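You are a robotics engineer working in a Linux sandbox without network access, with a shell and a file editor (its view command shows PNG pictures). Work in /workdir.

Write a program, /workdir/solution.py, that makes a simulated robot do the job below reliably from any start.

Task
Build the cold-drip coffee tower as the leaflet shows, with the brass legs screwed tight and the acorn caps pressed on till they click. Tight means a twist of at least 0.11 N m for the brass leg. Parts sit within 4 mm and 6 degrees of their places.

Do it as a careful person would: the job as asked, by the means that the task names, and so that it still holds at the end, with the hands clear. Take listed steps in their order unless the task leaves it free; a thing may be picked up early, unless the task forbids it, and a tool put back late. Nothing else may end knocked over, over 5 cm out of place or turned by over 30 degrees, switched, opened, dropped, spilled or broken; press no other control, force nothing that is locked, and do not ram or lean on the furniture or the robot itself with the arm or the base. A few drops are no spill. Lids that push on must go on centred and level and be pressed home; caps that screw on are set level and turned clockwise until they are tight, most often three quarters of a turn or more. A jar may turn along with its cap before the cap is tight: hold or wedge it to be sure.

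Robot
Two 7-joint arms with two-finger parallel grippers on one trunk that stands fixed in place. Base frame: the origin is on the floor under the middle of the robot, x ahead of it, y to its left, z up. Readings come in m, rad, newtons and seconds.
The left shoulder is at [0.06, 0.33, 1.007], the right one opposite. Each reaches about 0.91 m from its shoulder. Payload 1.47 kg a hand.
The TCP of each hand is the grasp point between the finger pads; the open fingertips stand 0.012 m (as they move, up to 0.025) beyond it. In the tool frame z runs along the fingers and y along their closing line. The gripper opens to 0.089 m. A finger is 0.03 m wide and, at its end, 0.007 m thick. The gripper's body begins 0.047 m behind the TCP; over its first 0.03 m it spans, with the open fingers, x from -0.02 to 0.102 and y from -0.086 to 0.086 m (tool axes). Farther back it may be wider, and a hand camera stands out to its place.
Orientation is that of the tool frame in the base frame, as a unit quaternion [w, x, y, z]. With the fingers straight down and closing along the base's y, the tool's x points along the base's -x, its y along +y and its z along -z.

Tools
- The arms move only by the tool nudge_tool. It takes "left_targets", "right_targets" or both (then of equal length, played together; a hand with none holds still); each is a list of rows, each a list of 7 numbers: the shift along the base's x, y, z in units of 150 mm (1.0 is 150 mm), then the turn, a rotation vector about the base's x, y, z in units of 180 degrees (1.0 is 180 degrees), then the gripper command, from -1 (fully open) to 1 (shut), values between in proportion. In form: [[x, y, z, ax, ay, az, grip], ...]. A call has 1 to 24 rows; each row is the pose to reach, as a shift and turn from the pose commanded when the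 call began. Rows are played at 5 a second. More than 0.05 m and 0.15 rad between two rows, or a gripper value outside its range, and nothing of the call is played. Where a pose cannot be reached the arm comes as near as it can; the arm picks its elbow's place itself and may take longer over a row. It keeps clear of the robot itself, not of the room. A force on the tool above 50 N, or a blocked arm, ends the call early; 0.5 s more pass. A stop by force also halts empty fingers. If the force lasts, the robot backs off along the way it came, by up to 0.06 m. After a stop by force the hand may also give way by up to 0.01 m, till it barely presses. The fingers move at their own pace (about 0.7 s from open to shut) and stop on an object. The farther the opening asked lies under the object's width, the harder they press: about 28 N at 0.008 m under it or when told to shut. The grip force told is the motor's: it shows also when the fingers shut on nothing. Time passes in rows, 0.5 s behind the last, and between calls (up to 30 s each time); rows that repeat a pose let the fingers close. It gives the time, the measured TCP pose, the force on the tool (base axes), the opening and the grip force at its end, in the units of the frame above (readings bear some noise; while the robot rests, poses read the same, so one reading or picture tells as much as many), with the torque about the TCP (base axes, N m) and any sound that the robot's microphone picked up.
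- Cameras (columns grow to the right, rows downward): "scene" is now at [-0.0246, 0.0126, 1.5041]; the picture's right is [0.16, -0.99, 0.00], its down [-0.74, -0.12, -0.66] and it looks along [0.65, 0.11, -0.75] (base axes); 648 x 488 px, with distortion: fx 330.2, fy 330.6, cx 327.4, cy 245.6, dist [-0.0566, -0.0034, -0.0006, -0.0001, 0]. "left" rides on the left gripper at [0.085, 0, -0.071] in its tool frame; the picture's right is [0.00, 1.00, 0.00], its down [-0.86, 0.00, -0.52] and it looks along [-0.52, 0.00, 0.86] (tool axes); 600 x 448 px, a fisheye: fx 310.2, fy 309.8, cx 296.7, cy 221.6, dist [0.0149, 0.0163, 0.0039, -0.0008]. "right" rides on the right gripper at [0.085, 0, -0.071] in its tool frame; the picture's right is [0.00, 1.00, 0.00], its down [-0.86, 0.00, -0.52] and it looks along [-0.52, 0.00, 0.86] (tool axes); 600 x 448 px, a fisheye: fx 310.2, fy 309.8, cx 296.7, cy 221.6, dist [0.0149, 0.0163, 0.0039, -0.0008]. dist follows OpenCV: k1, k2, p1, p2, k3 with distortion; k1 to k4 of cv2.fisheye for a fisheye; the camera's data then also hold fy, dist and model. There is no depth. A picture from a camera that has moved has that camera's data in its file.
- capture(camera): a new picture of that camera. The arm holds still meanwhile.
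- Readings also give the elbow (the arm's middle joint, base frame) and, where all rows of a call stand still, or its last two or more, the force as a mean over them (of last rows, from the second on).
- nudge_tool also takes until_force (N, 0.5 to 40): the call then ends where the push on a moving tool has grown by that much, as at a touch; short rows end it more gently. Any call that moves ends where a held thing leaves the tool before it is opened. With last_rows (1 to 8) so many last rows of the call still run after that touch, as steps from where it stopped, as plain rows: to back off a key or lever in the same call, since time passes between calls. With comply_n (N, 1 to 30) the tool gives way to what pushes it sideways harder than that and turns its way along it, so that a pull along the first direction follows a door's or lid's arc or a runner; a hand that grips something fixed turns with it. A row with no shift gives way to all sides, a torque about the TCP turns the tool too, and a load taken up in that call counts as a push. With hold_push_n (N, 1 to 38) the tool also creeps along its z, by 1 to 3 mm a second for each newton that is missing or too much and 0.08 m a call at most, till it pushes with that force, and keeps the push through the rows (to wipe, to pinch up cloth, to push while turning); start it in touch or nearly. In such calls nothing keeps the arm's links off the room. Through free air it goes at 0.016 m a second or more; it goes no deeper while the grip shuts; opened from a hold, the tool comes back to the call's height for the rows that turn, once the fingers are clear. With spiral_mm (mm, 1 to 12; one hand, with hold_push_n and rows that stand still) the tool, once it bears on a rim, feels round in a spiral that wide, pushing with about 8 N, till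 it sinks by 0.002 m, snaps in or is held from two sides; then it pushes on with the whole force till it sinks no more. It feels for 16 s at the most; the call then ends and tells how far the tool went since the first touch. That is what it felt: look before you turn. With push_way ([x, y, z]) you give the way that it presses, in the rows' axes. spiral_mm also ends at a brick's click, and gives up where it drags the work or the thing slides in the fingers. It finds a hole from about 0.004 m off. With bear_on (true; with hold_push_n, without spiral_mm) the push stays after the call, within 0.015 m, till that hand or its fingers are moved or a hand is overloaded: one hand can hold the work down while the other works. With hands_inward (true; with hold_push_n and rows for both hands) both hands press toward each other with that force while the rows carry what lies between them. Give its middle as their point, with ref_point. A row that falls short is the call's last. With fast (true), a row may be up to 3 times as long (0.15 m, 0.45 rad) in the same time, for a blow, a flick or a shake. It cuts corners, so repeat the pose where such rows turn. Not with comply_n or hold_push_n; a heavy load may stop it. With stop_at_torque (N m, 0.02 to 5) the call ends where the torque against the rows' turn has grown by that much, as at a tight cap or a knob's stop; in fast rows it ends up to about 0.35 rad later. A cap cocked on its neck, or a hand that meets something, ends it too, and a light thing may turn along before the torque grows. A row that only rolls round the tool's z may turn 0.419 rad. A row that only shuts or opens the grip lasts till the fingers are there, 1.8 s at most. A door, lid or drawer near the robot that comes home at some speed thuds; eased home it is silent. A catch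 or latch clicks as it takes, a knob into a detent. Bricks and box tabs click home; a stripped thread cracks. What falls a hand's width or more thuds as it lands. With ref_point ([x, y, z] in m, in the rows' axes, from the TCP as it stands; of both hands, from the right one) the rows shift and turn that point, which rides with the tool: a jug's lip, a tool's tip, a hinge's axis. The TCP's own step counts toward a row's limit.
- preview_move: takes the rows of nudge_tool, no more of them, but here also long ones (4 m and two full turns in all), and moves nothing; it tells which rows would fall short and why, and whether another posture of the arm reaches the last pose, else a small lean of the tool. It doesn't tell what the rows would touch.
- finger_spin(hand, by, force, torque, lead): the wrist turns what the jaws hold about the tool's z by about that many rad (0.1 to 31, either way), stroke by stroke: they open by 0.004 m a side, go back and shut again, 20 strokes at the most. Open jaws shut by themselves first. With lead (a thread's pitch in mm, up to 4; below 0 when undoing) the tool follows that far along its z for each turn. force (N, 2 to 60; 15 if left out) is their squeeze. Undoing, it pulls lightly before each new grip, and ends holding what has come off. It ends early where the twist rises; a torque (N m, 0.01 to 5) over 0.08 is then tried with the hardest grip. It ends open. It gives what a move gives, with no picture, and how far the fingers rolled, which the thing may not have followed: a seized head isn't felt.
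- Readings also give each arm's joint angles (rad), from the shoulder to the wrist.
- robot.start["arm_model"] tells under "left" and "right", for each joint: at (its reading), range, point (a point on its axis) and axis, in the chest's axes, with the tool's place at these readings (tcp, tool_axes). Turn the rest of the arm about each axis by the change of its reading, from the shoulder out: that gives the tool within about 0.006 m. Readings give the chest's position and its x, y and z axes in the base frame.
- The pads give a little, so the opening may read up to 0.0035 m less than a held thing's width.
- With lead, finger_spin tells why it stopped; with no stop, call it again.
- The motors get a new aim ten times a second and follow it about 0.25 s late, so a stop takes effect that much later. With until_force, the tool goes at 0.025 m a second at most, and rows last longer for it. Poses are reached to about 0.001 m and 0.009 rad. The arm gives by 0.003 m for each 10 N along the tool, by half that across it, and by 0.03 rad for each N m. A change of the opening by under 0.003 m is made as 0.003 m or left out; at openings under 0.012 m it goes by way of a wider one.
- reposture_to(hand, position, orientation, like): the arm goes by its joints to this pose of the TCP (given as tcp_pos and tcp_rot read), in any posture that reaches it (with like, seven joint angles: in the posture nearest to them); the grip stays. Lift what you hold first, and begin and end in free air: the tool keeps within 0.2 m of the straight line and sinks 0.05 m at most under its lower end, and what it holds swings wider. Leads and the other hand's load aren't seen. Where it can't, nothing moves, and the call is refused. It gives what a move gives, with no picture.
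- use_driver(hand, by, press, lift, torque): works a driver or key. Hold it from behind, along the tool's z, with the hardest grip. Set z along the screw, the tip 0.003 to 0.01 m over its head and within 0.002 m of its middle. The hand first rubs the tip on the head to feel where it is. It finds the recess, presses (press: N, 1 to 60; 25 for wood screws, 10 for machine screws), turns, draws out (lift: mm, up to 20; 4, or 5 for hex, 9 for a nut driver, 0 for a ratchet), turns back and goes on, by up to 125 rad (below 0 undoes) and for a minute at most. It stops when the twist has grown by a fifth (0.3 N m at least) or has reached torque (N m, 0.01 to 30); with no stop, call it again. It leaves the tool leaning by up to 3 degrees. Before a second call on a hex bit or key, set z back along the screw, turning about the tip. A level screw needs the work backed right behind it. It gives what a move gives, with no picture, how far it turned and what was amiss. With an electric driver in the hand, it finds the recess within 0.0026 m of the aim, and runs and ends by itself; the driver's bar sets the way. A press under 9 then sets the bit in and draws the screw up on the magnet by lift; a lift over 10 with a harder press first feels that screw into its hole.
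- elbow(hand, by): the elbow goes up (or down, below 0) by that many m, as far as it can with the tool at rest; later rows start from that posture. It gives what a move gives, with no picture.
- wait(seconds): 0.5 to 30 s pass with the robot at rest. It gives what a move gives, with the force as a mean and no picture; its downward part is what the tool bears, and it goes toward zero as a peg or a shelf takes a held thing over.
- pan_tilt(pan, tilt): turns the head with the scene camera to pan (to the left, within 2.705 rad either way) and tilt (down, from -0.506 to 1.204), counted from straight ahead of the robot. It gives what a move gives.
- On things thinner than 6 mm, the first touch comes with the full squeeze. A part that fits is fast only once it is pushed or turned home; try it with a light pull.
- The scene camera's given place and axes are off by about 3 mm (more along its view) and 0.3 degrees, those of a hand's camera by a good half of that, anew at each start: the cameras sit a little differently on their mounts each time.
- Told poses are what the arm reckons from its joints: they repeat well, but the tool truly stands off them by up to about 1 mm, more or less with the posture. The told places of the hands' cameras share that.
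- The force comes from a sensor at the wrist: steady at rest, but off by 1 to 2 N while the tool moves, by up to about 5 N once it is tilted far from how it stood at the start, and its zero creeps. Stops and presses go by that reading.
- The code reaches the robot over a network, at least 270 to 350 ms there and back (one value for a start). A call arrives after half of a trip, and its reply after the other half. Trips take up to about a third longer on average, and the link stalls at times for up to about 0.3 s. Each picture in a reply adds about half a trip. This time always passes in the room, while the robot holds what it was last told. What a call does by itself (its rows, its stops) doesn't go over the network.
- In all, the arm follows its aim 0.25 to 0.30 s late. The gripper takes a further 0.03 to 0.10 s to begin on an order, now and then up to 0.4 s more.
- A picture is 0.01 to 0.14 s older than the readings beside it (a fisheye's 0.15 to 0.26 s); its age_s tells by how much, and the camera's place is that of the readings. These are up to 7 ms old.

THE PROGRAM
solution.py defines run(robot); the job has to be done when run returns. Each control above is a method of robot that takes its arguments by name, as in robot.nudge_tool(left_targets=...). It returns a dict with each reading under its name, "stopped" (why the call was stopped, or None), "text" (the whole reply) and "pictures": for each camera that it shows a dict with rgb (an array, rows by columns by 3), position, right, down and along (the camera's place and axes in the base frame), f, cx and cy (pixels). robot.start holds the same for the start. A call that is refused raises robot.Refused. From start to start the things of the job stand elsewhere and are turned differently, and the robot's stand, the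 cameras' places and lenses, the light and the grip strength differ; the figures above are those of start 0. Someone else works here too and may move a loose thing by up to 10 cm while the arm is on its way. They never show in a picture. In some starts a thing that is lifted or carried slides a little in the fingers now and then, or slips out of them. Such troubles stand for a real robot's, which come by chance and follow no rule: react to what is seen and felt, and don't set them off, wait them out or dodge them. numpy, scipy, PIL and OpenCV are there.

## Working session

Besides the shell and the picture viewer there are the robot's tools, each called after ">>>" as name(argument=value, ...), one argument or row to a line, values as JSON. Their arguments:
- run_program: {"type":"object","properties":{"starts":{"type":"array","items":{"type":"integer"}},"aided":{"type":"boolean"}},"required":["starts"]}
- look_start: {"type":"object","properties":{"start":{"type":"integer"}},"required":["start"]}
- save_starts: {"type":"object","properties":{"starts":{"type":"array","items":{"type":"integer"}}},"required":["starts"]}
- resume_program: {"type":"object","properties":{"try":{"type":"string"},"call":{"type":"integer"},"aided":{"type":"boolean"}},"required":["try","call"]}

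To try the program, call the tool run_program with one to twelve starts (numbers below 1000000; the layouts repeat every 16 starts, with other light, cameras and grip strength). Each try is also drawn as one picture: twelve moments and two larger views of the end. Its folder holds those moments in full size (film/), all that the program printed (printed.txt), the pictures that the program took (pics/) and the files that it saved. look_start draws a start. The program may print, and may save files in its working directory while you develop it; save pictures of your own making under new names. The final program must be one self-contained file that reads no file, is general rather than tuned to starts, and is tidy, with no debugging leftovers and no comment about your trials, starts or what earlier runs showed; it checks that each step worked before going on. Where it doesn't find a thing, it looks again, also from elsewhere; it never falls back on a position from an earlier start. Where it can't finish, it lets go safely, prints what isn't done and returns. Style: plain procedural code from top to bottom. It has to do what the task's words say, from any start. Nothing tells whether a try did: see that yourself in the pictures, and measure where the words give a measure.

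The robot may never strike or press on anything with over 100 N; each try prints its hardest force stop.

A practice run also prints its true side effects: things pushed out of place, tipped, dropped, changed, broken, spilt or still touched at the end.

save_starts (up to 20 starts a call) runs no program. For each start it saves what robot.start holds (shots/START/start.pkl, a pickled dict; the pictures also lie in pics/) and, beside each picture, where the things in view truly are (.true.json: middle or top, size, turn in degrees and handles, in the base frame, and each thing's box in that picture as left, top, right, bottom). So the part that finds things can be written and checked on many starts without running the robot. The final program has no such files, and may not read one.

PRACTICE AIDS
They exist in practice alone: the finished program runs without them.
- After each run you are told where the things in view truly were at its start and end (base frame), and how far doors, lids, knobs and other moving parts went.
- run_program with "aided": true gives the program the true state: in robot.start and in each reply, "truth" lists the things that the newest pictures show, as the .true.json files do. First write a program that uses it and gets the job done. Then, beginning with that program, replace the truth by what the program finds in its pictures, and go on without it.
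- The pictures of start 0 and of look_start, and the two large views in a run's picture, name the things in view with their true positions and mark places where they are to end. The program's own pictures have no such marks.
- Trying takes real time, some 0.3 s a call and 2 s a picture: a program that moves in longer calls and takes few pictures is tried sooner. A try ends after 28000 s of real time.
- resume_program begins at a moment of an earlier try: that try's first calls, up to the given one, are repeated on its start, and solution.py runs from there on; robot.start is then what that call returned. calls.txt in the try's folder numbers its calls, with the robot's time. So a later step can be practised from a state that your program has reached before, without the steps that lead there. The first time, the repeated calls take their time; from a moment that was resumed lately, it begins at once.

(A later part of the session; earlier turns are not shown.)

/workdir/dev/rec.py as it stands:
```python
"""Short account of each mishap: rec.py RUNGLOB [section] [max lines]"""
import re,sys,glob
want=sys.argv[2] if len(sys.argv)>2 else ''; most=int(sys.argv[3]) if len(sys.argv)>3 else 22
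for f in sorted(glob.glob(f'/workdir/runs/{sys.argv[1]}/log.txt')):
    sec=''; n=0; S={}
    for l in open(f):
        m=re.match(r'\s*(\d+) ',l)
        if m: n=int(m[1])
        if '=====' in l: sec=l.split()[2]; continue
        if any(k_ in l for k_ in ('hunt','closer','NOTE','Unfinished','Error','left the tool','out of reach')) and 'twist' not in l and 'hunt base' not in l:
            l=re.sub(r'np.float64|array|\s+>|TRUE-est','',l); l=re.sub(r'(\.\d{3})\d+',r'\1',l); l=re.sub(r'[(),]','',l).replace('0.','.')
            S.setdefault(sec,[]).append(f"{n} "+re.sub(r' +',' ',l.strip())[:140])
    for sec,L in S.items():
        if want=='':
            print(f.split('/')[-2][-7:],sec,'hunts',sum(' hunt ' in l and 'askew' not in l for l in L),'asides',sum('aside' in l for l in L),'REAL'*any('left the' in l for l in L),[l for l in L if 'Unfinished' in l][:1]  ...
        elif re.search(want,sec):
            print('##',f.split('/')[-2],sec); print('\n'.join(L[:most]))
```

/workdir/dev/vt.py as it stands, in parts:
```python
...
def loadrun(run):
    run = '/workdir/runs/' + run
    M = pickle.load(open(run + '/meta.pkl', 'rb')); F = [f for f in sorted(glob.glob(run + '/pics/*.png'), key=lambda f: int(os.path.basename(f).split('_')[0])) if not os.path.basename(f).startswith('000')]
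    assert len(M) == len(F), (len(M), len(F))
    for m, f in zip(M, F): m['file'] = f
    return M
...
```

```bash
cd /workdir && python3 dev/rec.py 041_start64 'set_filter' 60 | cut -c1-260; echo ======; python3 dev/rec.py 041_start65 'set_cup' 50 | cut -c1-260
```

```text
## 041_start64 set_filter
307 NOTE dropped stem filter .4 [ .554 -.082 1.006]
312 hunt stem filter .335 [ .556 -.146 .761 . ]
312 hunt askew .573 [ .570 -.133 .773] -2.2 -1.3 -.8 tilt 98 est 98
316 closer [.61 [-. -1. -2.] 98] -2.1 -.2 1.3 tilt 98 est 98
316 NOTE askew [.16 [.57 -.178 .79 -1.575 -.3] .013 np.True_ .207 [.57 -.187 .791 1.566 .7] .013 np.False_]
325 hunt stem filter .293 [ .509 -.148 .761 . ]
325 hunt askew .615 [ .569 -.134 .772] -1.9 -1.0 .1 tilt 98 est 98
329 closer [.62 [-. -1. -2.] 98] -1.9 -.3 1.6 tilt 98 est 98
329 NOTE askew [.201 [.57 -.178 .79 -1.577 -.3] .013 np.True_ .21 [.57 -.186 .791 1.565 .7] .013 np.False_]
338 hunt stem filter .280 [ .509 -.149 .761 . ]
338 hunt askew .599 [ .569 -.134 .772] -1.8 -.9 .1 tilt 98 est 99
342 closer [.62 [ . -. -1.] 98] -2.0 -.4 1.1 tilt 98 est 98
342 NOTE askew [.212 [.57 -.186 .791 1.565 .7] .013 np.False_ .241 [.57 -.178 .79 -1.577 -.3] .013 np.True_]
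351 hunt stem filter .281 [ .583 -.130 .761 . ]
351 hunt askew .484 [ .569 -.134 .771] -1.8 -.6 1.1 tilt 98 est 82
355 closer [.63 [-. -. .] 98] -1.6 -.5 .8 tilt 98 est 98
355 NOTE askew [.241 [.569 -.178 .791 -1.578 -.3] .013 np.True_ .253 [.569 -.17 .787 1.563 .0] .013 np.False_]
364 hunt stem filter .289 [ .509 -.148 .761 . ]
364 hunt askew .588 [ .57 -.133 .773] -2.0 -1.1 -.8 tilt 98 est 99
368 closer [.64 [ . -1. -2.] 98] -2.0 -.4 1.5 tilt 98 est 98
368 NOTE askew [.251 [.57 -.186 .791 1.563 .7] .013 np.False_ .252 [.57 -.176 .79 1.563 .25] .013 np.False_]
377 hunt stem filter .293 [ .583 -.13 .761 . ]
377 hunt askew .630 [ .57 -.134 .771] -2.0 -.5 1.4 tilt 98 est 98
381 closer [.62 [-. . .] 98] -1.6 -.5 1.3 tilt 98 est 98
381 NOTE askew [.254 [.569 -.17 .787 1.563 .0] .013 np.False_ .255 [.569 -.17 .787 -1.578 .0] .013 np.False_]
390 hunt stem filter .294 [ .509 -.149 .761 . ]
390 hunt askew .603 [ .569 -.134 .771] -1.7 -.4 1.8 tilt 98 est 98
394 closer [.61 [-. -. 1.] 98] -1.6 -.4 1.2 tilt 98 est 98
394 NOTE askew [.253 [.569 -.17 .787 -1.577 .0] .013 np.False_ .256 [.569 -.176 .79 1.564 .25] .013 np.False_]
403 hunt stem filter .271 [ .509 -.148 .761 . ]
403 hunt askew .487 [ .569 -.131 .777] -1.8 -3.5 -4.6 tilt 98 est 100
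407 closer [.64 [ . -3. -6.] 98] -1.9 -.5 1.0 tilt 98 est 98
407 NOTE askew [.254 [.569 -.176 .79 1.561 .25] .013 np.False_ .282 [.569 -.178 .791 -1.581 -.3] .013 np.True_]
416 hunt stem filter .299 [ .509 -.149 .761 . ]
416 hunt askew .604 [ .57 -.134 .771] -2.0 -.3 1.6 tilt 98 est 98
420 closer [.62 [-. . .] 98] -1.9 -.4 1.3 tilt 98 est 98
420 NOTE askew [.281 [.57 -.178 .79 -1.578 -.3] .013 np.True_ .291 [.57 -.186 .791 1.564 .7] .013 np.False_]
429 hunt stem filter .283 [ .509 -.149 .761 . ]
429 hunt askew .625 [ .570 -.134 .773] -2.1 -1.0 -.9 tilt 98 est 99
433 closer [.64 [-. -. -2.] 98] -2.0 -.5 1.0 tilt 98 est 98
433 NOTE askew [.292 [.57 -.176 .79 1.562 .25] .013 np.False_ .293 [.57 -.186 .791 1.562 .7] .013 np.False_]
442 hunt stem filter .279 [ .583 -.130 .761 . ]
442 hunt askew .641 [ .569 -.133 .775] -1.9 -1.3 -2.2 tilt 98 est 99
446 closer [.63 [ . -1. -4.] 98] -2.0 -.3 1.5 tilt 98 est 98
446 NOTE askew [.29 [.57 -.186 .791 1.565 .7] .013 np.False_ .291 [.57 -.17 .787 1.565 .0] .013 np.False_]
451 Unfinished: the stem filter could not be fitted
======
## 041_start65 set_cup
299 NOTE dropped grounds cup .28 [ .669 -.230 .976]
304 hunt grounds cup .269 [ .61 -.191 .761 . ]
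304 hunt askew .740 [ .616 -.202 .793] -.6 -.4 .9 tilt 80 est 79
308 closer [.66 [ 1. -. 1.] 81] -1.3 -.1 -.5 tilt 80 est 81
308 NOTE askew [.127 [.588 -.184 .813 -.572 .7] .05 np.True_ .143 [.592 -.186 .813 2.57 -.45] .05 np.True_]
317 hunt grounds cup .330 [ .611 -.197 .761 . ]
317 hunt askew .675 [ .617 -.202 .796] -1.3 -.8 -2.1 tilt 80 est 81
321 closer [.67 [-. -1. -2.] 81] -1.2 .1 -.6 tilt 80 est 81
321 NOTE askew [.143 [.592 -.186 .813 2.568 -.45] .05 np.True_ .161 [.594 -.188 .812 2.568 -.3] .05 np.True_]
332 hunt grounds cup .334 [ .609 -.199 .761 . ]
332 hunt askew .698 [ .617 -.202 .795] -1.1 -.3 -1.1 tilt 80 est 81
336 closer [.68 [ . -1. -1.] 81] -1.3 .4 -.3 tilt 80 est 81
336 NOTE askew [.167 [.588 -.184 .813 -.573 .7] .05 np.True_ .181 [.597 -.19 .81 2.568 -.15] .05 np.True_]
345 hunt grounds cup .334 [ .609 -.198 .761 . ]
345 hunt askew .672 [ .617 -.202 .795] -1.2 -.4 -1.3 tilt 80 est 80
349 closer [.67 [ . -1. -1.] 81] -1.5 .1 -.3 tilt 80 est 81
349 NOTE askew [.183 [.597 -.19 .81 2.568 -.15] .05 np.True_ .185 [.592 -.187 .812 2.568 -.45] .05 np.True_]
360 hunt grounds cup .329 [ .610 -.198 .761 . ]
360 hunt askew .678 [ .617 -.202 .795] -1.1 -.6 -1.7 tilt 80 est 80
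364 closer [.67 [ . -1. -1.] 81] -1.2 -.1 -.8 tilt 80 est 81
364 NOTE askew [.18 [.591 -.186 .813 2.571 -.45] .05 np.True_ .205 [.588 -.184 .813 -.571 .7] .05 np.True_]
375 hunt grounds cup .303 [ .610 -.199 .761 . ]
375 hunt askew .670 [ .617 -.202 .794] -1.9 -.3 -.8 tilt 80 est 81
379 closer [.65 [-1. -1. -1.] 81] -1.3 .3 -.2 tilt 80 est 81
379 NOTE askew [.207 [.588 -.184 .813 -.573 .7] .05 np.True_ .221 [.597 -.19 .81 2.568 -.15] .05 np.True_]
388 hunt grounds cup .339 [ .609 -.199 .761 . ]
388 hunt askew .676 [ .617 -.202 .795] -1.4 -.5 -1.9 tilt 80 est 81
392 closer [.65 [-. -1. -1.] 81] -1.3 .2 -.7 tilt 80 est 81
392 NOTE askew [.218 [.6 -.192 .809 -.571 .0] .05 np.False_ .219 [.597 -.19 .811 2.57 -.15] .05 np.True_]
401 hunt grounds cup .336 [ .610 -.198 .761 . ]
401 hunt askew .689 [ .617 -.202 .795] -1.3 -.1 -1.4 tilt 80 est 81
405 closer [.66 [-. -. -1.] 81] -1.1 -.0 -.6 tilt 80 est 81
405 NOTE askew [.219 [.597 -.19 .811 2.569 -.15] .05 np.True_ .221 [.591 -.186 .813 2.569 -.45] .05 np.True_]
416 hunt grounds cup .328 [ .609 -.2 .761 . ]
416 hunt askew .686 [ .617 -.202 .795] -1.3 -.4 -1.1 tilt 80 est 80
420 closer [.67 [ . -1. -1.] 81] -1.4 .2 -.4 tilt 80 est 81
420 NOTE askew [.223 [.592 -.187 .813 2.568 -.45] .05 np.True_ .248 [.588 -.184 .813 -.573 .7] .05 np.True_]
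431 hunt grounds cup .358 [ .609 -.198 .761 . ]
431 hunt askew .677 [ .617 -.202 .795] -1.3 -.6 -1.2 tilt 80 est 80
435 closer [.67 [-. -1. -.] 81] -1.3 .1 -.9 tilt 80 est 81
435 NOTE askew [.246 [.588 -.184 .813 -.573 .7] .05 np.True_ .255 [.6 -.192 .809 -.573 .0] .05 np.False_]
444 hunt grounds cup .342 [ .609 -.198 .761 . ]
444 hunt askew .714 [ .617 -.202 .794] -1.1 -.3 -.8 tilt 80 est 80
448 closer [.68 [-. -. -.] 81] -1.1 -.3 -.6 tilt 80 est 81
448 NOTE askew [.254 [.6 -.192 .809 -.571 .0] .05 np.False_ .259 [.597 -.19 .811 2.57 -.15] .05 np.True_]
453 Unfinished: the grounds cup could not be fitted
```

```bash
cd /workdir && python3 dev/rec.py 041_start65 'cap[432]' 90 | cut -c1-220; echo ======; python3 dev/rec.py 041_start68 'cap2' 40 | cut -c1-220
```

```text
## 041_start65 cap4
570 NOTE askew [.041 [.699 -.205 .79 .785 -.15] .017 np.True_ .084 [.696 -.208 .788 .785 .0] .017 np.True_]
581 hunt acorn cap .853 [ .668 -.293 .761 . ]
581 NOTE askew [.024 [.667 -.297 .79 -1.963 -.15] .017 np.True_ .025 [.668 -.297 .79 -1.571 -.15] .017 np.True_]
592 NOTE aside [ .619 -.328 .790 .003 -.15 ] False
595 NOTE down [ .466 -.069 . ]
600 hunt acorn cap .885 [ .616 -.327 .761 . ]
## 041_start65 cap3
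624 NOTE askew [.11 [.639 -.257 .788 2.356 .0] .017 np.True_ .134 [.639 -.269 .793 1.571 .5] .017 np.True_]
635 hunt acorn cap .863 [ .638 -.257 .761 . ]
635 NOTE askew [.13 [.639 -.269 .793 1.571 .5] .017 np.True_ .136 [.639 -.263 .791 1.571 .25] .017 np.True_]
645 NOTE aside [ .628 -.303 .792 .557 .5 ] False
648 NOTE down [.557 .388 .3 ]
653 hunt acorn cap .863 [ .639 -.297 .761 . ]
## 041_start65 cap2
677 NOTE askew [.29 [.601 -.222 .788 .785 .0] .017 np.True_ .293 [.601 -.222 .788 -2.356 .0] .017 np.True_]
683 hunt acorn cap .502 [ .640 -.167 .761 . ]
683 hunt askew .660 [ .640 -.170 .781]
687 closer [.66 [-. 3. 9.] 94]
687 NOTE askew [.26 [.652 -.166 .811 .124 -.15] .017 np.True_ .327 [.648 -.166 .809 .124 .0] .017 np.False_]
701 hunt acorn cap .376 [ .641 -.174 .761 . ]
701 hunt askew .682 [ .552 -.232 .759]
705 closer [.91 [ 1. 3. 11.] 1]
705 NOTE askew [.202 [.58 -.227 .791 .785 .5] .017 np.True_ .208 [.584 -.223 .79 .785 .25] .017 np.True_]
714 hunt acorn cap .622 [ .588 -.218 .761 . ]
714 hunt askew .663 [ .561 -.18 .782]
718 closer [.88 [ -8. -5. -13.] 5]
718 NOTE askew [.311 [.572 -.179 .806 .139 -.15] .017 np.True_ .335 [.557 -.181 .808 .139 .5] .017 np.False_]
732 hunt acorn cap .487 [ .588 -.219 .761 . ]
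732 hunt askew .612 [ .653 -.226 .796]
736 closer [.53 [-3. 7. 15.] 85]
736 NOTE askew [.189 [.659 -.224 .833 -.477 -.15] .017 np.True_ .191 [.656 -.223 .831 -.477 .0] .017 np.True_]
747 hunt acorn cap .519 [ .639 -.168 .755 . ]
747 hunt askew .675 [ .552 -.230 .760]
751 closer [.93 [ 1. . 11.] 1]
751 NOTE askew [.199 [.584 -.224 .792 .785 .25] .017 np.True_ .202 [.586 -.222 .791 -2.356 -.15] .017 np.True_]
757 hunt acorn cap .513 [ .588 -.219 .761 . ]
757 hunt askew .657 [ .640 -.167 .782]
761 closer [.68 [-. -. 9.] 94]
761 NOTE askew [.301 [.652 -.166 .811 .139 -.15] .017 np.True_ .369 [.648 -.167 .809 .139 .0] .017 np.False_]
775 hunt acorn cap .379 [ .554 -.187 .761 . ]
775 hunt askew .562 [ .718 -.153 .793 ]
779 closer [.71 [ 1. -4. -7.] 94]
779 NOTE askew [.178 [.727 -.156 .804 .122 .0] .017 np.False_ .183 [.721 -.157 .807 .122 .25] .017 np.False_]
790 hunt acorn cap .403 [ .632 -.175 .761 . ]
790 hunt askew .693 [ .719 -.156 .780]
794 closer [.7 [ 1. -1. 9.] 94]
794 NOTE askew [.176 [.715 -.158 .812 .111 .5] .017 np.False_ .183 [.721 -.157 .81 .111 .25] .017 np.False_]
808 hunt acorn cap .383 [ .633 -.175 .761 . ]
808 hunt askew .694 [ .796 -.144 .791]
812 closer [.67 [ 3. . -2.] 94]
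812 NOTE askew [.167 [.795 -.145 .812 .171 .5] .017 np.False_]
826 hunt acorn cap .378 [ .797 -.143 .755 . ]
826 hunt askew .541 [ .798 -.140 .792]
830 closer [.7 [ . -5. -4.] 96]
830 NOTE askew [.224 [.794 -.146 .811 .124 .5] .017 np.False_]
844 hunt acorn cap .427 [ .798 -.150 .761 . ]
844 hunt askew .570 [ .796 -.142 .790]
848 closer [.7 [ 2. -4. -2.] 95]
848 NOTE askew [.27 [.794 -.147 .81 .129 .5] .017 np.False_]
858 Unfinished: the acorn cap could not be fitted
======
## 041_start68 cap2
672 NOTE dropped acorn cap .44 [ .571 -.042 1.080]
677 hunt acorn cap .791 [ .572 -.048 .755 . ]
677 NOTE askew [.07 [.573 -.052 .784 -1.571 -.15] .017 np.True_ .104 [.574 -.052 .784 -1.178 -.15] .017 np.True_]
689 hunt acorn cap .866 [ .572 -.047 .755 . ]
689 NOTE askew [.115 [.574 -.051 .784 -1.178 -.15] .017 np.True_ .116 [.572 -.051 .784 -1.571 -.15] .017 np.True_]
699 hunt acorn cap .894 [ .572 -.047 .755 . ]
699 NOTE askew [.116 [.572 -.051 .784 -1.571 -.15] .017 np.True_ .154 [.574 -.051 .784 -1.178 -.15] .017 np.True_]
711 hunt acorn cap .908 [ .572 -.048 .755 . ]
711 NOTE askew [.144 [.574 -.052 .784 -1.178 -.15] .017 np.True_ .15 [.572 -.052 .784 -1.571 -.15] .017 np.True_]
721 hunt acorn cap .837 [ .572 -.047 .755 . ]
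721 NOTE askew [.155 [.572 -.052 .784 -1.571 -.15] .017 np.True_ .192 [.573 -.051 .784 -1.178 -.15] .017 np.True_]
733 hunt acorn cap .901 [ .572 -.048 .755 . ]
733 NOTE askew [.187 [.574 -.051 .784 -1.178 -.15] .017 np.True_ .192 [.572 -.052 .784 -1.571 -.15] .017 np.True_]
743 hunt acorn cap .884 [ .571 -.048 .755 . ]
743 NOTE askew [.19 [.572 -.052 .784 -1.571 -.15] .017 np.True_ .221 [.57 -.052 .784 -1.963 -.15] .017 np.True_]
755 hunt acorn cap .858 [ .572 -.048 .755 . ]
755 NOTE askew [.221 [.573 -.052 .784 -1.178 -.15] .017 np.True_ .224 [.571 -.052 .784 -1.963 -.15] .017 np.True_]
765 hunt acorn cap .832 [ .572 -.047 .755 . ]
765 NOTE askew [.233 [.571 -.051 .784 -1.963 -.15] .017 np.True_ .235 [.572 -.052 .784 -1.571 -.15] .017 np.True_]
777 hunt acorn cap .892 [ .572 -.047 .755 . ]
777 NOTE askew [.234 [.572 -.052 .784 -1.571 -.15] .017 np.True_ .271 [.574 -.051 .784 -1.178 -.15] .017 np.True_]
789 hunt acorn cap .886 [ .571 -.048 .755 . ]
789 NOTE askew [.26 [.57 -.052 .784 -1.963 -.15] .017 np.True_ .268 [.573 -.052 .784 -1.178 -.15] .017 np.True_]
796 Unfinished: the acorn cap could not be fitted
```

```bash
cd /workdir && cat dev/show.py | head -40; python3 dev/show.py 041_start64 316 326 | cut -c1-330; echo; python3 dev/show.py 041_start65 308 334 | cut -c1-330
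```

```text
import sys,re,glob
f=glob.glob(f'/workdir/runs/{sys.argv[1]}*/log.txt')[0]
L=open(f).read().split('\n'); a=int(sys.argv[2]) if len(sys.argv)>2 else 0; b=int(sys.argv[3]) if len(sys.argv)>3 else 10**6
n=0
for l in L:
    m=re.match(r'\s*(\d+) ',l)
    if m: n=int(m[1])
    if a<=n<=b and ' capture ' not in l:
        l=re.sub(r'^\s*(\d+)\s+\d+\.\d ',r'\1 ',l); l=re.sub(r'Tz\S+ ','',l); l=l.replace("{'until_force': ",'u{').replace('J6,7 ','')
        print(re.sub(r' +',' ',l)[:170])
 > closer [(0.61, array([-0., -1., -2.]), 98)] TRUE-est -2.1 -0.2 1.3 tilt 98 est 98
 > NOTE askew [(0.16, [0.57, -0.178, 0.79, -1.575, -0.3], 0.0135, np.True_), (0.207, [0.57, -0.187, 0.791, 1.566, 0.7], 0.0135, np.False_)]
317 r 569.8 -177.6 843.3 F[0.5, -0.3, 0.3] gap27.6 [0.7, 1.5] 
 > sighted stem filter [ -1. 1.2 -0.9 0. -40.9 -6.1] 0.6607 TRUE-est -0.9 -1.2 0.6 tilt 98 est 96
319 r 568.4 -175.7 843.3 F[0.5, -0.4, 0.1] gap27.2 [0.7, 1.5] 
320 r 568.9 -176.9 806.6 F[0.4, -0.7, 1.4] gap27.6 [0.7, 1.5] u{3} row 10 (right hand): TOUCH 
321 r 568.5 -176.7 860.0 F[0.6, -0.2, 0.2] gap27.2 [0.8, 1.6] 
322 r 538.2 -133.3 999.9 F[0.6, -0.2, 0.3] gap27.2 [0.8, -0.0] 
324 r 478.8 -53.3 1000.2 F[0.6, -0.3, 0.4] gap27.2 [0.8, -0.1] 
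 > hunt stem filter 0.2937 [ 0.5096 -0.1484 0.761 0. ]
 > hunt askew 0.615 [ 0.5699 -0.134 0.7729] TRUE-est -1.9 -1.0 0.1 tilt 98 est 98
326 r 509.4 -78.4 912.6 F[0.7, -0.3, 0.4] gap27.2 [0.5, 0.0] 

 > closer [(0.66, array([ 1., -0., 1.]), 81)] TRUE-est -1.3 -0.1 -0.5 tilt 80 est 81
 > NOTE askew [(0.127, [0.588, -0.184, 0.813, -0.572, 0.7], 0.05, np.True_), (0.143, [0.592, -0.186, 0.813, 2.57, -0.45], 0.05, np.True_)]
309 r 587.9 -184.1 903.0 F[-2.1, -0.4, 0.0] gap64.0 [0.7, 1.8] 
 > sighted grounds cup [-0.2 -0.1 0.3 0. 4.4 3. ] 0.7617 TRUE-est -1.1 0.1 -1.0 tilt 80 est 81
311 r 587.8 -184.1 902.9 F[-1.9, -0.3, 0.1] gap64.0 [0.7, 1.8] 
312 r 587.4 -183.4 839.1 F[-2.1, -0.7, 0.9] gap64.0 [0.6, 2.0] u{3} row 15 (right hand): TOUCH 
313 r 587.0 -183.5 904.6 F[-2.3, -0.6, 0.4] gap64.0 [0.7, 1.8] 
314 r 587.0 -203.4 1000.2 F[-1.2, -0.1, 0.1] gap64.0 [0.8, 0.0] 
316 r 527.0 -123.8 1000.3 F[-1.3, 0.0, 0.1] gap64.0 [0.8, -0.0] 
 > hunt grounds cup 0.3302 [ 0.6116 -0.197 0.761 0. ]
 > hunt askew 0.6753 [ 0.6173 -0.2022 0.7961] TRUE-est -1.3 -0.8 -2.1 tilt 80 est 81
318 r 556.8 -147.6 936.0 F[-0.9, 0.1, 0.4] gap64.0 [0.6, 0.0] 
320 r 557.0 -256.9 936.0 F[-1.0, 0.2, 0.1] gap64.0 [0.6, 0.0] 
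 > closer [(0.67, array([-0., -1., -2.]), 81)] TRUE-est -1.2 0.1 -0.6 tilt 80 est 81
 > NOTE askew [(0.143, [0.592, -0.186, 0.813, 2.568, -0.45], 0.05, np.True_), (0.161, [0.594, -0.188, 0.812, 2.568, -0.3], 0.05, np.True_)]
322 r 576.4 -218.7 915.6 F[-0.4, -0.1, 0.4] gap64.0 [1.1, -1.1] 
323 r 591.6 -187.1 907.9 F[-1.5, -0.3, 0.3] gap64.0 [0.7, -1.7] 
 > sighted grounds cup [-1.4 0.4 0.2 0. -6.9 12.1] 0.4849 TRUE-est 0.0 -0.5 -1.0 tilt 80 est 81
325 r 590.9 -185.6 908.0 F[-1.5, -0.5, 0.4] gap64.0 [0.7, -1.7] 
326 r 590.5 -185.8 840.5 F[-1.2, -0.3, 1.7] gap64.0 [0.6, -1.6] u{3} row 15 (right hand): TOUCH 
327 r 590.5 -185.6 906.1 F[-1.6, -0.3, 0.3] gap64.0 [0.7, -1.7] 
328 r 588.2 -196.0 960.7 F[-0.7, 0.2, 0.2] gap64.0 [1.2, -0.9] 
329 r 586.4 -202.7 1000.0 F[-1.2, -0.4, 0.3] gap64.0 [0.8, -0.0] 
331 r 526.6 -122.6 1000.0 F[-1.0, -0.1, 0.6] gap64.0 [0.8, -0.0] 
 > hunt grounds cup 0.3341 [ 0.6094 -0.1993 0.761 0. ]
 > hunt askew 0.6983 [ 0.6171 -0.2027 0.7951] TRUE-est -1.1 -0.3 -1.1 tilt 80 est 81
333 r 557.0 -147.4 935.2 F[-0.7, -0.2, 0.3] gap64.0 [0.6, 0.0] 
```

```bash
cd /workdir && ls runs/041_start65/pics | sed -n '1,5p'; ls runs/041_start65/pics | awk -F_ '$1>=300 && $1<=330' | grep png | tr '\n' ' '; cat /tmp/mont.py; ls runs/041_start64/pics | awk -F_ '$1>=312 && $1<=345' | grep png | tr '\n' ' '
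```

```text
000_left.json
000_left.png
000_right.json
000_right.png
000_scene.json
301_left.png 303_left.png 305_left.png 310_left.png 314_left.png 316_left.png 323_left.png 326_right.png 328_right.png import sys, glob, cv2, numpy as np
folder=sys.argv[1]; nums=sys.argv[2:]
ims=[]
for n in nums:
    f=glob.glob(f'/workdir/runs/{folder}/pics/{int(n):03d}_*.png')[0]
    im=cv2.imread(f); im=cv2.resize(im,(600,448)); cv2.putText(im,n,(10,30),0,1,(0,255,255),2); ims.append(im)
while len(ims)%3: ims.append(0*ims[0])
cv2.imwrite('/workdir/v/a.png',np.vstack([np.hstack(ims[i:i+3]) for i in range(0,len(ims),3)]))
312_right.png 315_right.png 319_right.png 323_right.png 325_right.png 332_right.png 334_right.png 336_right.png 340_right.png 344_right.png 
```

```bash
cd /workdir && grep -n "capture" runs/041_start65/log.txt | awk '$2>=300 && $2<=326' | head; grep -n "capture" runs/041_start65/log.txt | wc -l; ls runs/041_start65/pics/*.png | wc -l; grep -n capture runs/041_start65/calls.txt | sed -n '95,110p'; cat dev/vt.py | head -30
```

```text
442: 302 capture right #82
444: 304 capture right #83
448: 306 capture right #84
450: 308 capture right #85
454: 310 capture right #86
460: 315 capture right #87
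462: 317 capture right #88
466: 319 capture right #89
468: 321 capture right #90
473: 324 capture right #91
308
311
334:334 1138.0 s capture
336:336 1141.0 s capture
338:338 1151.3 s capture
343:343 1162.6 s capture
345:345 1165.6 s capture
347:347 1185.8 s capture
349:349 1188.8 s capture
352:352 1202.0 s capture
358:358 1215.5 s capture
360:360 1218.5 s capture
362:362 1237.4 s capture
364:364 1240.5 s capture
367:367 1255.2 s capture
373:373 1269.8 s capture
375:375 1272.8 s capture
377:377 1291.4 s capture
import sys, json, glob, os, pickle, time
for _f in sorted(glob.glob('/workdir/src/*.py')): exec(open(_f).read())
np.set_printoptions(precision=4, suppress=True, linewidth=200)
def dbg(*a): pass
def loadpic(path):
    d = json.load(open(path[:-4] + '.json'))
    for k in ('position', 'right', 'down', 'along', 'dist'): d[k] = np.array(d[k], float)
    d['rgb'] = cv2.imread(path)[..., ::-1].copy()
    return d
class Fake:
    def __init__(s, pic): s.pic = pic
    def capture(s, camera): return {'pictures': {camera: s.pic}}
def loadrun(run):
    run = '/workdir/runs/' + run
    M = pickle.load(open(run + '/meta.pkl', 'rb')); F = [f for f in sorted(glob.glob(run + '/pics/*.png'), key=lambda f: int(os.path.basename(f).split('_')[0])) if not os.path.basename(f).startswith('000')]
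    assert len(M) == len(F), (len(M), len(F))
    for m, f in zip(M, F): m['file'] = f
    return M
def view_of(m, mount=None):
    pic = loadpic(m['file'])
    if m['cam'] == 'scene': return prepare(pic)
    arm = {'name': m['cam'], 'robot': Fake(pic), 'heard': '', 'mount': np.zeros(6) if mount is None else mount}
    note(arm, m['read']); return look(arm)
def true(M, name):
    T = {}
    for m in M:
        for t in m['truth']:
            if t['name'] == name: T[tuple(t['centre'])] = np.array([*t['centre'][:2], t['foot_top_z'][0], np.radians(t['yaw'])])
    return list(T.values())
def draw(view, items, zoom=4, pad=12, size=None):
```

```bash
cd /workdir && python3 - <<'E'
import sys; sys.path.insert(0,'dev')
exec(open('dev/vt.py').read())
ims=[]
for run,nums in (('041_start65',(84,86,91)),('041_start64',None)):
    M=loadrun(run)
    if nums is None:
        import re
        L=[l for l in open(f'runs/{run}/log.txt') if ' capture ' in l and 312<=int(l.split()[0])<=332]
        print(L); nums=[int(L[i].split('#')[1]) for i in (1,3,-1)]
    for n in nums:
        ims.append(cv2.imread(M[n-1]['file']))
cv2.imwrite('v/a.png',np.vstack([np.hstack(ims[:3]),np.hstack(ims[3:])]))
E
```

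```text
[' 312 capture right #85\n', ' 314 capture right #86\n', ' 316 capture right #87\n', ' 318 capture right #88\n', ' 323 capture right #89\n', ' 325 capture right #90\n', ' 327 capture right #91\n', ' 329 capture right #92\n', ' 331 capture right #93\n']
```

View /workdir/v/a.png

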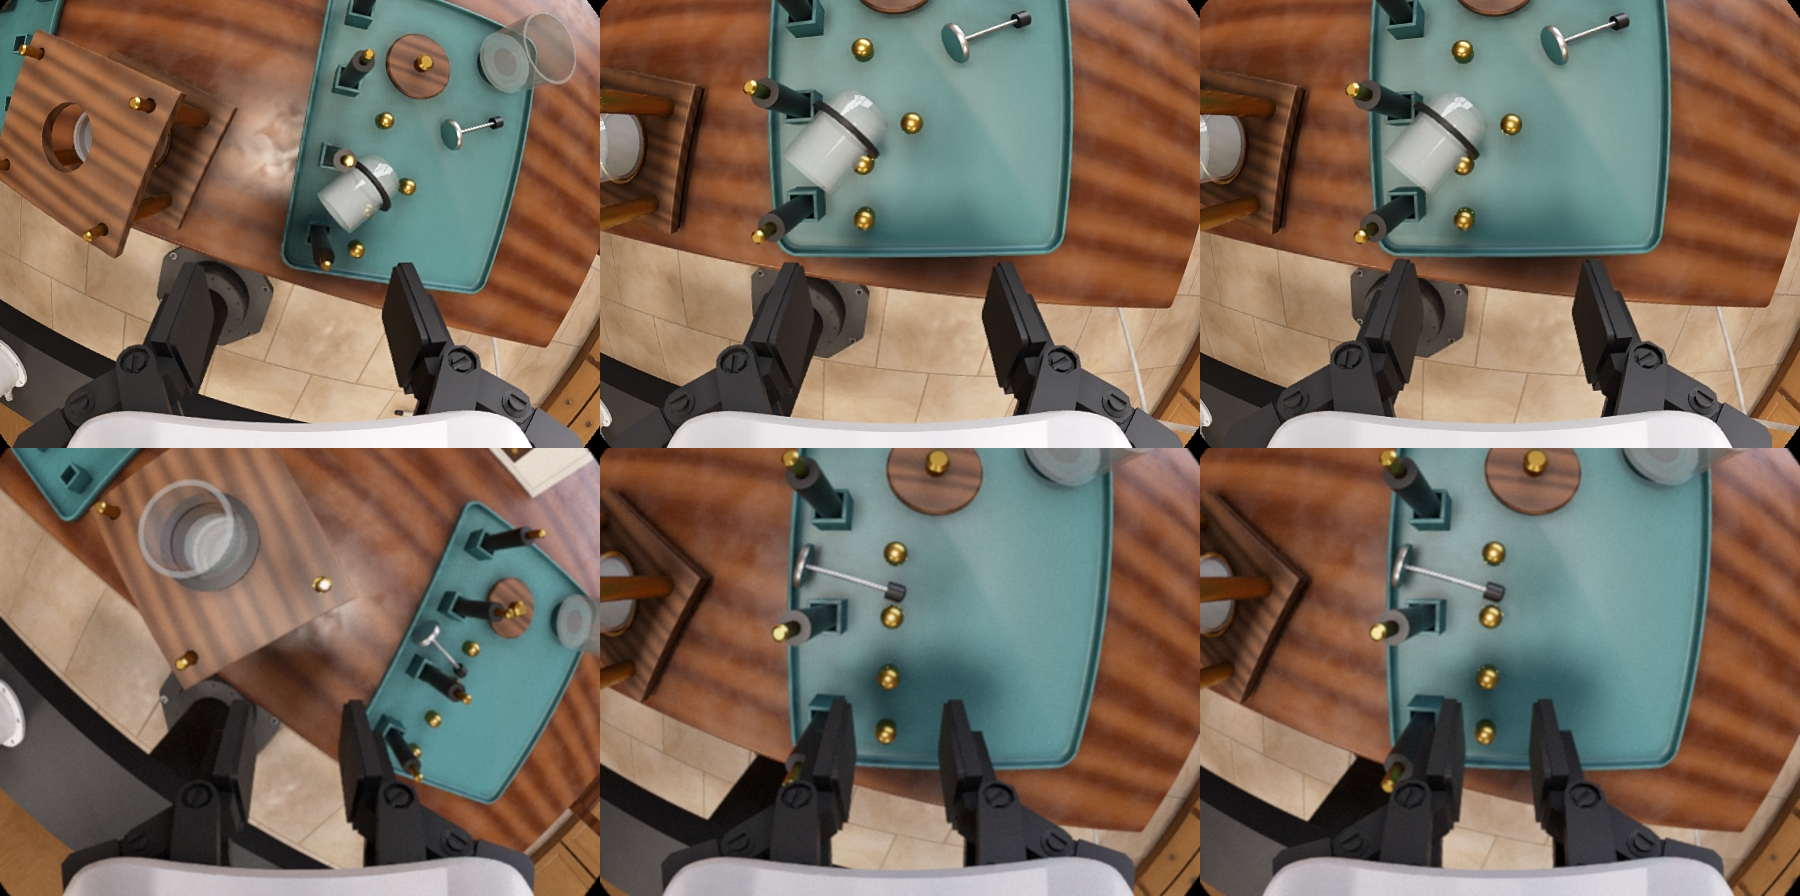

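```bash
cd /workdir && python3 dev/show.py 041_start68 672 712 | cut -c1-330; python3 dev/rec.py 041_start70 'cap[4321]' 70 | cut -c1-200
```

```text
672 r 571.0 -42.4 1080.4 F[0.0, 0.4, 0.6] gap25.2 [1.5, -0.0] ['heard: thud']
 > NOTE dropped acorn cap 0.44 [ 0.571 -0.0424 1.0804]
 > SLIPPED
673 r 571.0 -42.4 1080.5 F[0.1, 0.4, 0.6] gap34.0 [1.5, -0.0] 
674 r 541.3 -42.5 1056.8 F[0.1, 0.8, 0.7] gap34.0 [1.0, 0.0] 
676 r 480.4 37.0 1041.7 F[-0.1, 0.4, 0.3] gap34.0 [0.9, 0.0] 
 > hunt acorn cap 0.7918 [ 0.5725 -0.0481 0.755 0. ]
 > plan acorn cap 15.09 take [ 0.5725 -0.0481 0.7857 1.7029 0.8 ] put [0.53 0.0925 1.0402 0.7322 0.8 ]
 > NOTE askew [(0.07, [0.573, -0.052, 0.784, -1.571, -0.15], 0.017, np.True_), (0.104, [0.574, -0.052, 0.784, -1.178, -0.15], 0.017, np.True_)]
678 r 531.5 -11.8 1056.8 F[-0.1, 0.7, 0.9] gap31.3 [1.4, 1.2] 
679 r 572.7 -51.9 1045.2 F[0.3, 0.8, 0.7] gap31.3 [1.3, 2.0] 
 > sighted acorn cap [-1.1 -0.2 0. 0. ] 0.5666 
681 r 571.5 -51.8 1045.2 F[0.2, 0.5, 0.6] gap31.3 [1.3, 2.0] 
682 r 571.6 -52.2 956.7 F[0.0, 0.6, 1.0] gap31.3 [1.1, 2.0] u{3} 
683 r 571.5 -52.1 920.3 F[-0.1, 0.0, 1.5] gap31.3 [1.0, 2.0] u{3} row 10 (right hand): TOUCH 
684 r 571.4 -51.7 958.8 F[0.1, 0.8, 0.4] gap31.3 [1.1, 2.0] 
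685 r 555.4 -50.6 1058.1 F[-0.3, 0.7, 0.6] gap31.3 [1.4, 1.0] 
686 r 541.5 -48.2 1053.7 F[0.2, 0.4, 0.3] gap31.3 [1.0, 0.0] 
688 r 481.5 31.8 1041.9 F[0.0, 1.0, 0.7] gap31.3 [0.9, 0.0] 
 > hunt acorn cap 0.866 [ 0.5725 -0.0476 0.755 0. ]
 > plan acorn cap 15.99 take [ 0.5725 -0.0476 0.7857 1.7037 0.8 ] put [0.53 0.0925 1.0402 0.7322 0.8 ]
 > NOTE askew [(0.115, [0.574, -0.051, 0.784, -1.178, -0.15], 0.017, np.True_), (0.116, [0.572, -0.051, 0.784, -1.571, -0.15], 0.017, np.True_)]
690 r 574.0 -50.9 1045.4 F[0.0, 0.9, 0.6] gap31.3 [1.4, 1.6] 
 > sighted acorn cap [-1.1 -0.8 0. 0. ] 0.6386 
692 r 572.7 -52.0 1045.2 F[-0.4, 0.6, 0.6] gap31.3 [1.4, 1.6] 
693 r 573.0 -52.0 956.6 F[-0.1, 0.7, 1.1] gap31.3 [1.2, 1.6] u{3} 
694 r 573.5 -51.7 920.0 F[-0.2, 0.0, 1.4] gap31.3 [1.1, 1.6] u{3} row 10 (right hand): TOUCH 
695 r 572.6 -51.8 959.0 F[0.2, 0.9, 0.5] gap31.3 [1.2, 1.6] 
696 r 540.5 -48.8 1054.3 F[-0.1, 0.7, 0.5] gap31.3 [1.0, 0.0] 
698 r 480.4 31.6 1042.7 F[0.2, 0.6, 0.5] gap31.3 [0.9, 0.0] 
 > hunt acorn cap 0.8947 [ 0.5722 -0.0477 0.755 0. ]
 > plan acorn cap 15.92 take [ 0.5722 -0.0477 0.7857 1.7038 0.8 ] put [0.53 0.0925 1.0402 0.7322 0.8 ]
 > NOTE askew [(0.116, [0.572, -0.051, 0.784, -1.571, -0.15], 0.017, np.True_), (0.154, [0.574, -0.051, 0.784, -1.178, -0.15], 0.017, np.True_)]
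700 r 531.5 -14.1 1056.7 F[-0.3, 1.1, 1.0] gap31.3 [1.4, 1.2] 
701 r 571.5 -52.1 1044.8 F[0.2, 0.7, 0.7] gap31.3 [1.3, 2.0] 
 > sighted acorn cap [-1.2 -1.4 0. 0. ] 0.5546 
703 r 571.7 -52.9 1044.9 F[0.0, 0.9, 0.7] gap31.3 [1.3, 2.0] 
704 r 571.2 -52.8 956.3 F[0.2, 1.0, 0.8] gap31.3 [1.1, 2.0] u{3} 
705 r 571.2 -52.4 920.2 F[-0.2, 0.4, 1.5] gap31.3 [1.0, 2.0] u{3} row 9 (right hand): TOUCH 
706 r 570.7 -52.6 959.2 F[0.0, 0.6, 0.5] gap31.3 [1.1, 2.0] 
707 r 554.6 -51.0 1057.8 F[0.0, 0.6, 1.2] gap31.3 [1.4, 1.0] 
708 r 540.4 -49.1 1053.9 F[0.2, 0.8, 1.0] gap31.3 [1.0, 0.0] 
710 r 480.7 30.5 1042.1 F[-0.3, 0.7, 0.7] gap31.3 [0.9, 0.0] 
 > hunt acorn cap 0.9081 [ 0.5723 -0.0481 0.755 0. ]
 > plan acorn cap 15.13 take [ 0.5723 -0.0481 0.7857 1.7031 0.8 ] put [0.53 0.0925 1.0402 0.7322 0.8 ]
 > NOTE askew [(0.144, [0.574, -0.052, 0.784, -1.178, -0.15], 0.017, np.True_), (0.15, [0.572, -0.052, 0.784, -1.571, -0.15], 0.017, np.True_)]
712 r 573.6 -51.6 1045.1 F[0.1, 0.9, 0.8] gap31.3 [1.4, 1.6] 
## 041_start70 cap4
457 NOTE dropped acorn cap .24 [ .595 -.238 .880]
462 hunt acorn cap .867 [ .614 -.257 .761 . ]
## 041_start70 cap3
495 hunt acorn cap .766 [ .481 -.261 .761 . ]
495 NOTE askew [.29 [.479 -.259 .79 2.356 -.15] .017 np.True_ .293 [.47 -.257 .793 -.393 .5] .017 np.True_]
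505 hunt acorn cap .825 [ .482 -.261 .761 . ]
505 NOTE askew [.306 [.471 -.257 .793 -.393 .5] .017 np.True_ .309 [.481 -.258 .79 1.963 -.15] .017 np.True_]
515 NOTE aside [ .612 -.351 .792 -.548 .5 ] False
518 NOTE down [ .444 -.232 .7 ]
523 hunt acorn cap .848 [ .623 -.357 .761 . ]
## 041_start70 cap2
543 NOTE askew [.144 [.515 -.256 .79 1.178 -.15] .017 np.True_ .146 [.514 -.26 .788 1.178 .0] .017 np.True_]
549 hunt acorn cap .537 [ .534 -.248 .761 . ]
549 hunt askew .780 [ .535 -.247 .767]
553 closer [.81 [-. . .] 89]
553 NOTE askew [.122 [.542 -.244 .787 .414 .0] .017 np.True_ .13 [.545 -.243 .789 .414 -.15] .017 np.True_]
562 hunt acorn cap .554 [ .532 -.248 .761 . ]
562 hunt askew .758 [ .534 -.247 .769]
566 closer [.81 [-. -. -1.] 91]
566 NOTE askew [.15 [.542 -.244 .787 .443 .0] .017 np.True_ .157 [.545 -.243 .789 .443 -.15] .017 np.True_]
575 hunt acorn cap .579 [ .533 -.248 .761 . ]
575 hunt askew .752 [ .534 -.247 .769]
579 closer [.84 [ 1. 1. -2.] 82]
579 NOTE askew [.134 [.555 -.235 .791 -2.601 .7] .017 np.True_ .166 [.542 -.243 .788 .541 .0] .017 np.True_]
590 hunt acorn cap .574 [ .533 -.248 .761 . ]
590 hunt askew .769 [ .535 -.247 .769]
594 closer [.79 [-1. . -.] 92]
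594 NOTE askew [.184 [.545 -.242 .789 .485 -.15] .017 np.True_ .24 [.541 -.244 .787 .485 .0] .017 np.False_]
603 hunt acorn cap .543 [ .533 -.247 .761 . ]
603 hunt askew .785 [ .534 -.247 .770]
607 closer [.81 [ . . -1.] 91]
607 NOTE askew [.219 [.542 -.244 .787 .492 .0] .017 np.True_ .225 [.545 -.242 .789 .492 -.15] .017 np.True_]
616 hunt acorn cap .572 [ .532 -.247 .761 . ]
616 hunt askew .772 [ .535 -.247 .768]
620 closer [.81 [-. -. 1.] 92]
620 NOTE askew [.254 [.541 -.244 .788 .488 .0] .017 np.True_ .259 [.544 -.242 .79 .488 -.15] .017 np.True_]
629 hunt acorn cap .557 [ .533 -.248 .761 . ]
629 hunt askew .765 [ .532 -.248 .768]
633 closer [.83 [3. 1. .] 82]
633 NOTE askew [.275 [.536 -.247 .791 .473 .25] .017 np.False_ .294 [.541 -.244 .788 .473 .0] .017 np.True_]
642 hunt acorn cap .594 [ .533 -.248 .761 . ]
642 hunt askew .794 [ .535 -.247 .768]
646 closer [.81 [-1. . -.] 91]
646 NOTE askew [.312 [.541 -.244 .787 .441 .0] .017 np.True_ .319 [.545 -.243 .788 .441 -.15] .017 np.True_]
655 hunt acorn cap .567 [ .532 -.248 .761 . ]
655 hunt askew .791 [ .534 -.247 .766]
659 closer [.84 [-. 1. 2.] 88]
659 NOTE askew [.31 [.536 -.247 .791 .487 .25] .017 np.False_ .333 [.541 -.244 .788 .487 .0] .017 np.True_]
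668 hunt acorn cap .571 [ .532 -.247 .761 . ]
668 hunt askew .764 [ .535 -.246 .772]
672 closer [.81 [-. -. -4.] 89]
672 NOTE askew [.348 [.542 -.244 .787 .469 .0] .017 np.True_ .354 [.545 -.242 .789 .469 -.15] .017 np.True_]
681 hunt acorn cap .562 [ .533 -.247 .761 . ]
681 hunt askew .785 [ .535 -.247 .769]
685 closer [.83 [-. . 1.] 89]
685 NOTE askew [.358 [.536 -.247 .791 .468 .25] .017 np.False_ .382 [.542 -.244 .788 .468 .0] .017 np.True_]
690 Unfinished: the acorn cap could not be fitted
## 041_start70 cap1
692 NOTE askew [.077 [.463 -.259 .79 2.356 -.15] .017 np.True_ .082 [.462 -.257 .791 -.785 .25] .017 np.True_]
704 NOTE aside [ .571 -.301 .790 .055 -.15 ] False
708 NOTE down [ .432 -.313 . ]
713 hunt acorn cap .855 [ .565 -.302 .761 . ]
```

```bash
cd /workdir && python3 dev/show.py 041_start70 536 590 | cut -c1-200; python3 - <<'E'
import sys; sys.path.insert(0,'dev')
exec(open('dev/vt.py').read())
run='041_start70'; M=loadrun(run)
L=[l for l in open(f'runs/{run}/log.txt') if ' capture ' in l and 540<=int(l.split()[0])<=590]
print(L); nums=[int(L[i].split('#')[1]) for i in (0,3,4,5,-3,-1)]
ims=[cv2.imread(M[n-1]['file']) for n in nums]
cv2.imwrite('v/a.png',np.vstack([np.hstack(ims[:3]),np.hstack(ims[3:])]))
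E
```

```text
 > hold acorn cap [-0.2 -0. 0.2 0. -0.2] 0.3341 [ -0.1 -0.1 0.9 0. -10.5] 0.3597 
537 r 513.5 72.7 1060.9 F[0.7, 1.1, 0.5] gap17.6 [0.8, 0.3] u{4} 
538 r 513.4 72.8 1061.2 F[0.6, 1.1, 0.6] gap17.6 [0.8, 0.3] 
539 r 513.7 72.9 1050.5 F[0.7, 0.5, 0.6] gap17.6 [0.8, 0.3] u{4} 
540 r 513.7 73.6 1041.5 F[0.5, 0.3, 1.4] gap17.6 [0.8, 0.3] u{4} row 8 (right hand): TOUCH 
 > over seat [0.2 0.6 0.4]
541 r 513.6 73.7 1041.4 F[0.5, 0.7, 0.6] gap34.0 [0.8, 0.3] 
542 r 513.3 73.0 1080.0 F[0.7, 0.8, 0.6] gap34.0 [0.9, 0.2] 
 > seated acorn cap [-1.1 0.6 0. 0. ] 0.6681 
 > ===== cap2 call 543
 > plan acorn cap 8.548 take [ 0.5141 -0.2596 0.7885 1.1539 0. ] put [ 0.5176 -0.0783 1.037 0.5028 0. ]
 > NOTE askew [(0.144, [0.515, -0.256, 0.79, 1.178, -0.15], 0.017, np.True_), (0.146, [0.514, -0.26, 0.788, 1.178, 0.0], 0.017, np.True_)]
544 r 515.1 -256.4 880.8 F[0.6, 0.3, 0.5] gap30.8 [1.1, -0.6] 
 > sighted acorn cap [ 2.6 -6.4 0. 0. ] 0.08637 
546 r 484.9 -259.9 1000.3 F[0.7, 0.9, 0.3] gap30.8 [0.9, 0.4] 
548 r 424.2 -179.2 999.9 F[0.6, 1.2, 0.4] gap30.8 [0.9, 0.4] 
 > hunt acorn cap 0.5378 [ 0.5341 -0.2484 0.761 0. ]
 > hunt askew 0.7807 [ 0.5355 -0.2476 0.7679] 
550 r 475.1 -192.8 907.4 F[0.6, 0.7, 0.5] gap30.8 [0.6, 0.4] 
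552 r 475.6 -303.1 908.2 F[0.5, 0.8, 0.4] gap30.8 [0.6, 0.5] 
 > closer [(0.81, array([-0., 0., 0.]), 89)] 
 > NOTE askew [(0.122, [0.542, -0.244, 0.787, 0.414, 0.0], 0.017, np.True_), (0.13, [0.545, -0.243, 0.789, 0.414, -0.15], 0.017, np.True_)]
554 r 542.1 -243.8 880.4 F[0.4, 0.9, -0.1] gap30.8 [0.9, -0.5] 
 > sighted acorn cap [-0.7 0.7 -0.7 0. 1.8 -2.9] 0.734 
556 r 541.2 -244.2 880.5 F[0.5, 0.7, 0.2] gap30.8 [0.9, -0.5] 
557 r 541.4 -244.1 815.7 F[0.9, 0.9, 1.2] gap30.8 [0.8, -0.7] u{3} row 15 (right hand): TOUCH 
558 r 540.9 -243.5 851.1 F[0.4, 1.1, 0.2] gap30.8 [0.9, -0.6] 
559 r 503.9 -246.2 999.6 F[0.6, 1.1, 0.6] gap30.8 [0.9, -0.4] 
561 r 444.1 -165.9 1000.0 F[0.6, 0.6, 0.8] gap30.8 [1.0, -0.5] 
 > hunt acorn cap 0.5544 [ 0.5326 -0.248 0.761 0. ]
 > hunt askew 0.7586 [ 0.5349 -0.2474 0.7697] 
563 r 474.2 -192.3 910.0 F[1.1, 1.2, 0.4] gap30.8 [0.7, -0.5] 
565 r 475.2 -302.5 909.3 F[0.5, 1.3, 0.3] gap30.8 [0.7, -0.5] 
 > closer [(0.81, array([-0., -0., -1.]), 91)] 
 > NOTE askew [(0.15, [0.542, -0.244, 0.787, 0.443, 0.0], 0.017, np.True_), (0.157, [0.545, -0.243, 0.789, 0.443, -0.15], 0.017, np.True_)]
567 r 541.4 -244.4 880.9 F[0.5, 0.5, 0.3] gap30.8 [0.9, -0.6] 
 > sighted acorn cap [-0.7 0.3 -1.6 0. 2.9 3.8] 0.7763 
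569 r 541.3 -244.5 880.9 F[0.6, 0.7, 0.3] gap30.8 [0.9, -0.6] 
570 r 540.9 -244.1 815.6 F[-0.1, 0.5, 1.5] gap30.8 [0.8, -0.7] u{3} row 15 (right hand): TOUCH 
571 r 540.7 -243.6 851.5 F[0.6, 0.9, 0.3] gap30.8 [0.9, -0.6] 
572 r 503.7 -246.5 1000.3 F[0.9, 1.0, 0.4] gap30.8 [0.9, -0.5] 
574 r 443.9 -167.3 999.9 F[0.4, 0.8, 0.4] gap30.8 [1.0, -0.5] 
 > hunt acorn cap 0.5792 [ 0.533 -0.2481 0.761 0. ]
 > hunt askew 0.7523 [ 0.5347 -0.2473 0.7698] 
576 r 474.9 -191.9 909.4 F[0.4, 1.0, 0.4] gap30.8 [0.7, -0.6] 
578 r 474.1 -302.4 909.3 F[0.9, 0.8, 0.4] gap30.8 [0.7, -0.5] 
 > closer [(0.84, array([ 1., 1., -2.]), 82)] 
 > NOTE askew [(0.134, [0.555, -0.235, 0.791, -2.601, 0.7], 0.017, np.True_), (0.166, [0.542, -0.243, 0.788, 0.541, 0.0], 0.017, np.True_)]
580 r 520.9 -263.7 909.4 F[0.8, 1.2, 0.6] gap30.8 [1.2, 1.2] 
581 r 555.8 -234.4 834.9 F[0.9, 0.5, 0.4] gap30.8 [2.0, 2.3] 
 > sighted acorn cap [-0.5 0.1 -0.2 0. 1.6 9.7] 0.6489 
583 r 555.8 -234.4 834.7 F[0.7, 0.4, 0.2] gap30.8 [2.0, 2.3] 
584 r 555.2 -234.4 815.2 F[-0.1, 0.6, 0.8] gap30.8 [2.0, 2.3] u{3} row 6 (right hand): TOUCH 
585 r 555.3 -234.3 851.2 F[0.5, 0.6, 0.4] gap30.8 [2.0, 2.3] 
586 r 529.5 -240.2 946.8 F[0.7, 0.7, 0.7] gap30.8 [1.1, 1.0] 
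587 r 504.8 -246.4 1000.0 F[1.1, 0.6, 0.6] gap30.8 [0.9, -0.4] 
589 r 444.7 -167.2 1000.2 F[0.8, 1.0, 0.6] gap30.8 [1.0, -0.5] 
 > hunt acorn cap 0.5741 [ 0.533 -0.2481 0.761 0. ]
 > hunt askew 0.7697 [ 0.5353 -0.2474 0.7694] 
[' 543 capture right #156\n', ' 545 capture right #157\n', ' 547 capture right #158\n', ' 549 capture right #159\n', ' 551 capture right #160\n', ' 553 capture right #161\n', ' 555 capture right #162\n', ' 560 capture right #163\n', ' 562 capture right #164\n', ' 564 capture right #165\n', ' 566 capture right #166\n', ' 568 capture right #167\n', ' 573 capture right #168\n', ' 575 capture right #169\n', ' 577 capture right #170\n', ' 579 capture right #171\n', ' 582 capture right #172\n', ' 588 capture right #173\n', ' 590 capture right #174\n']
```

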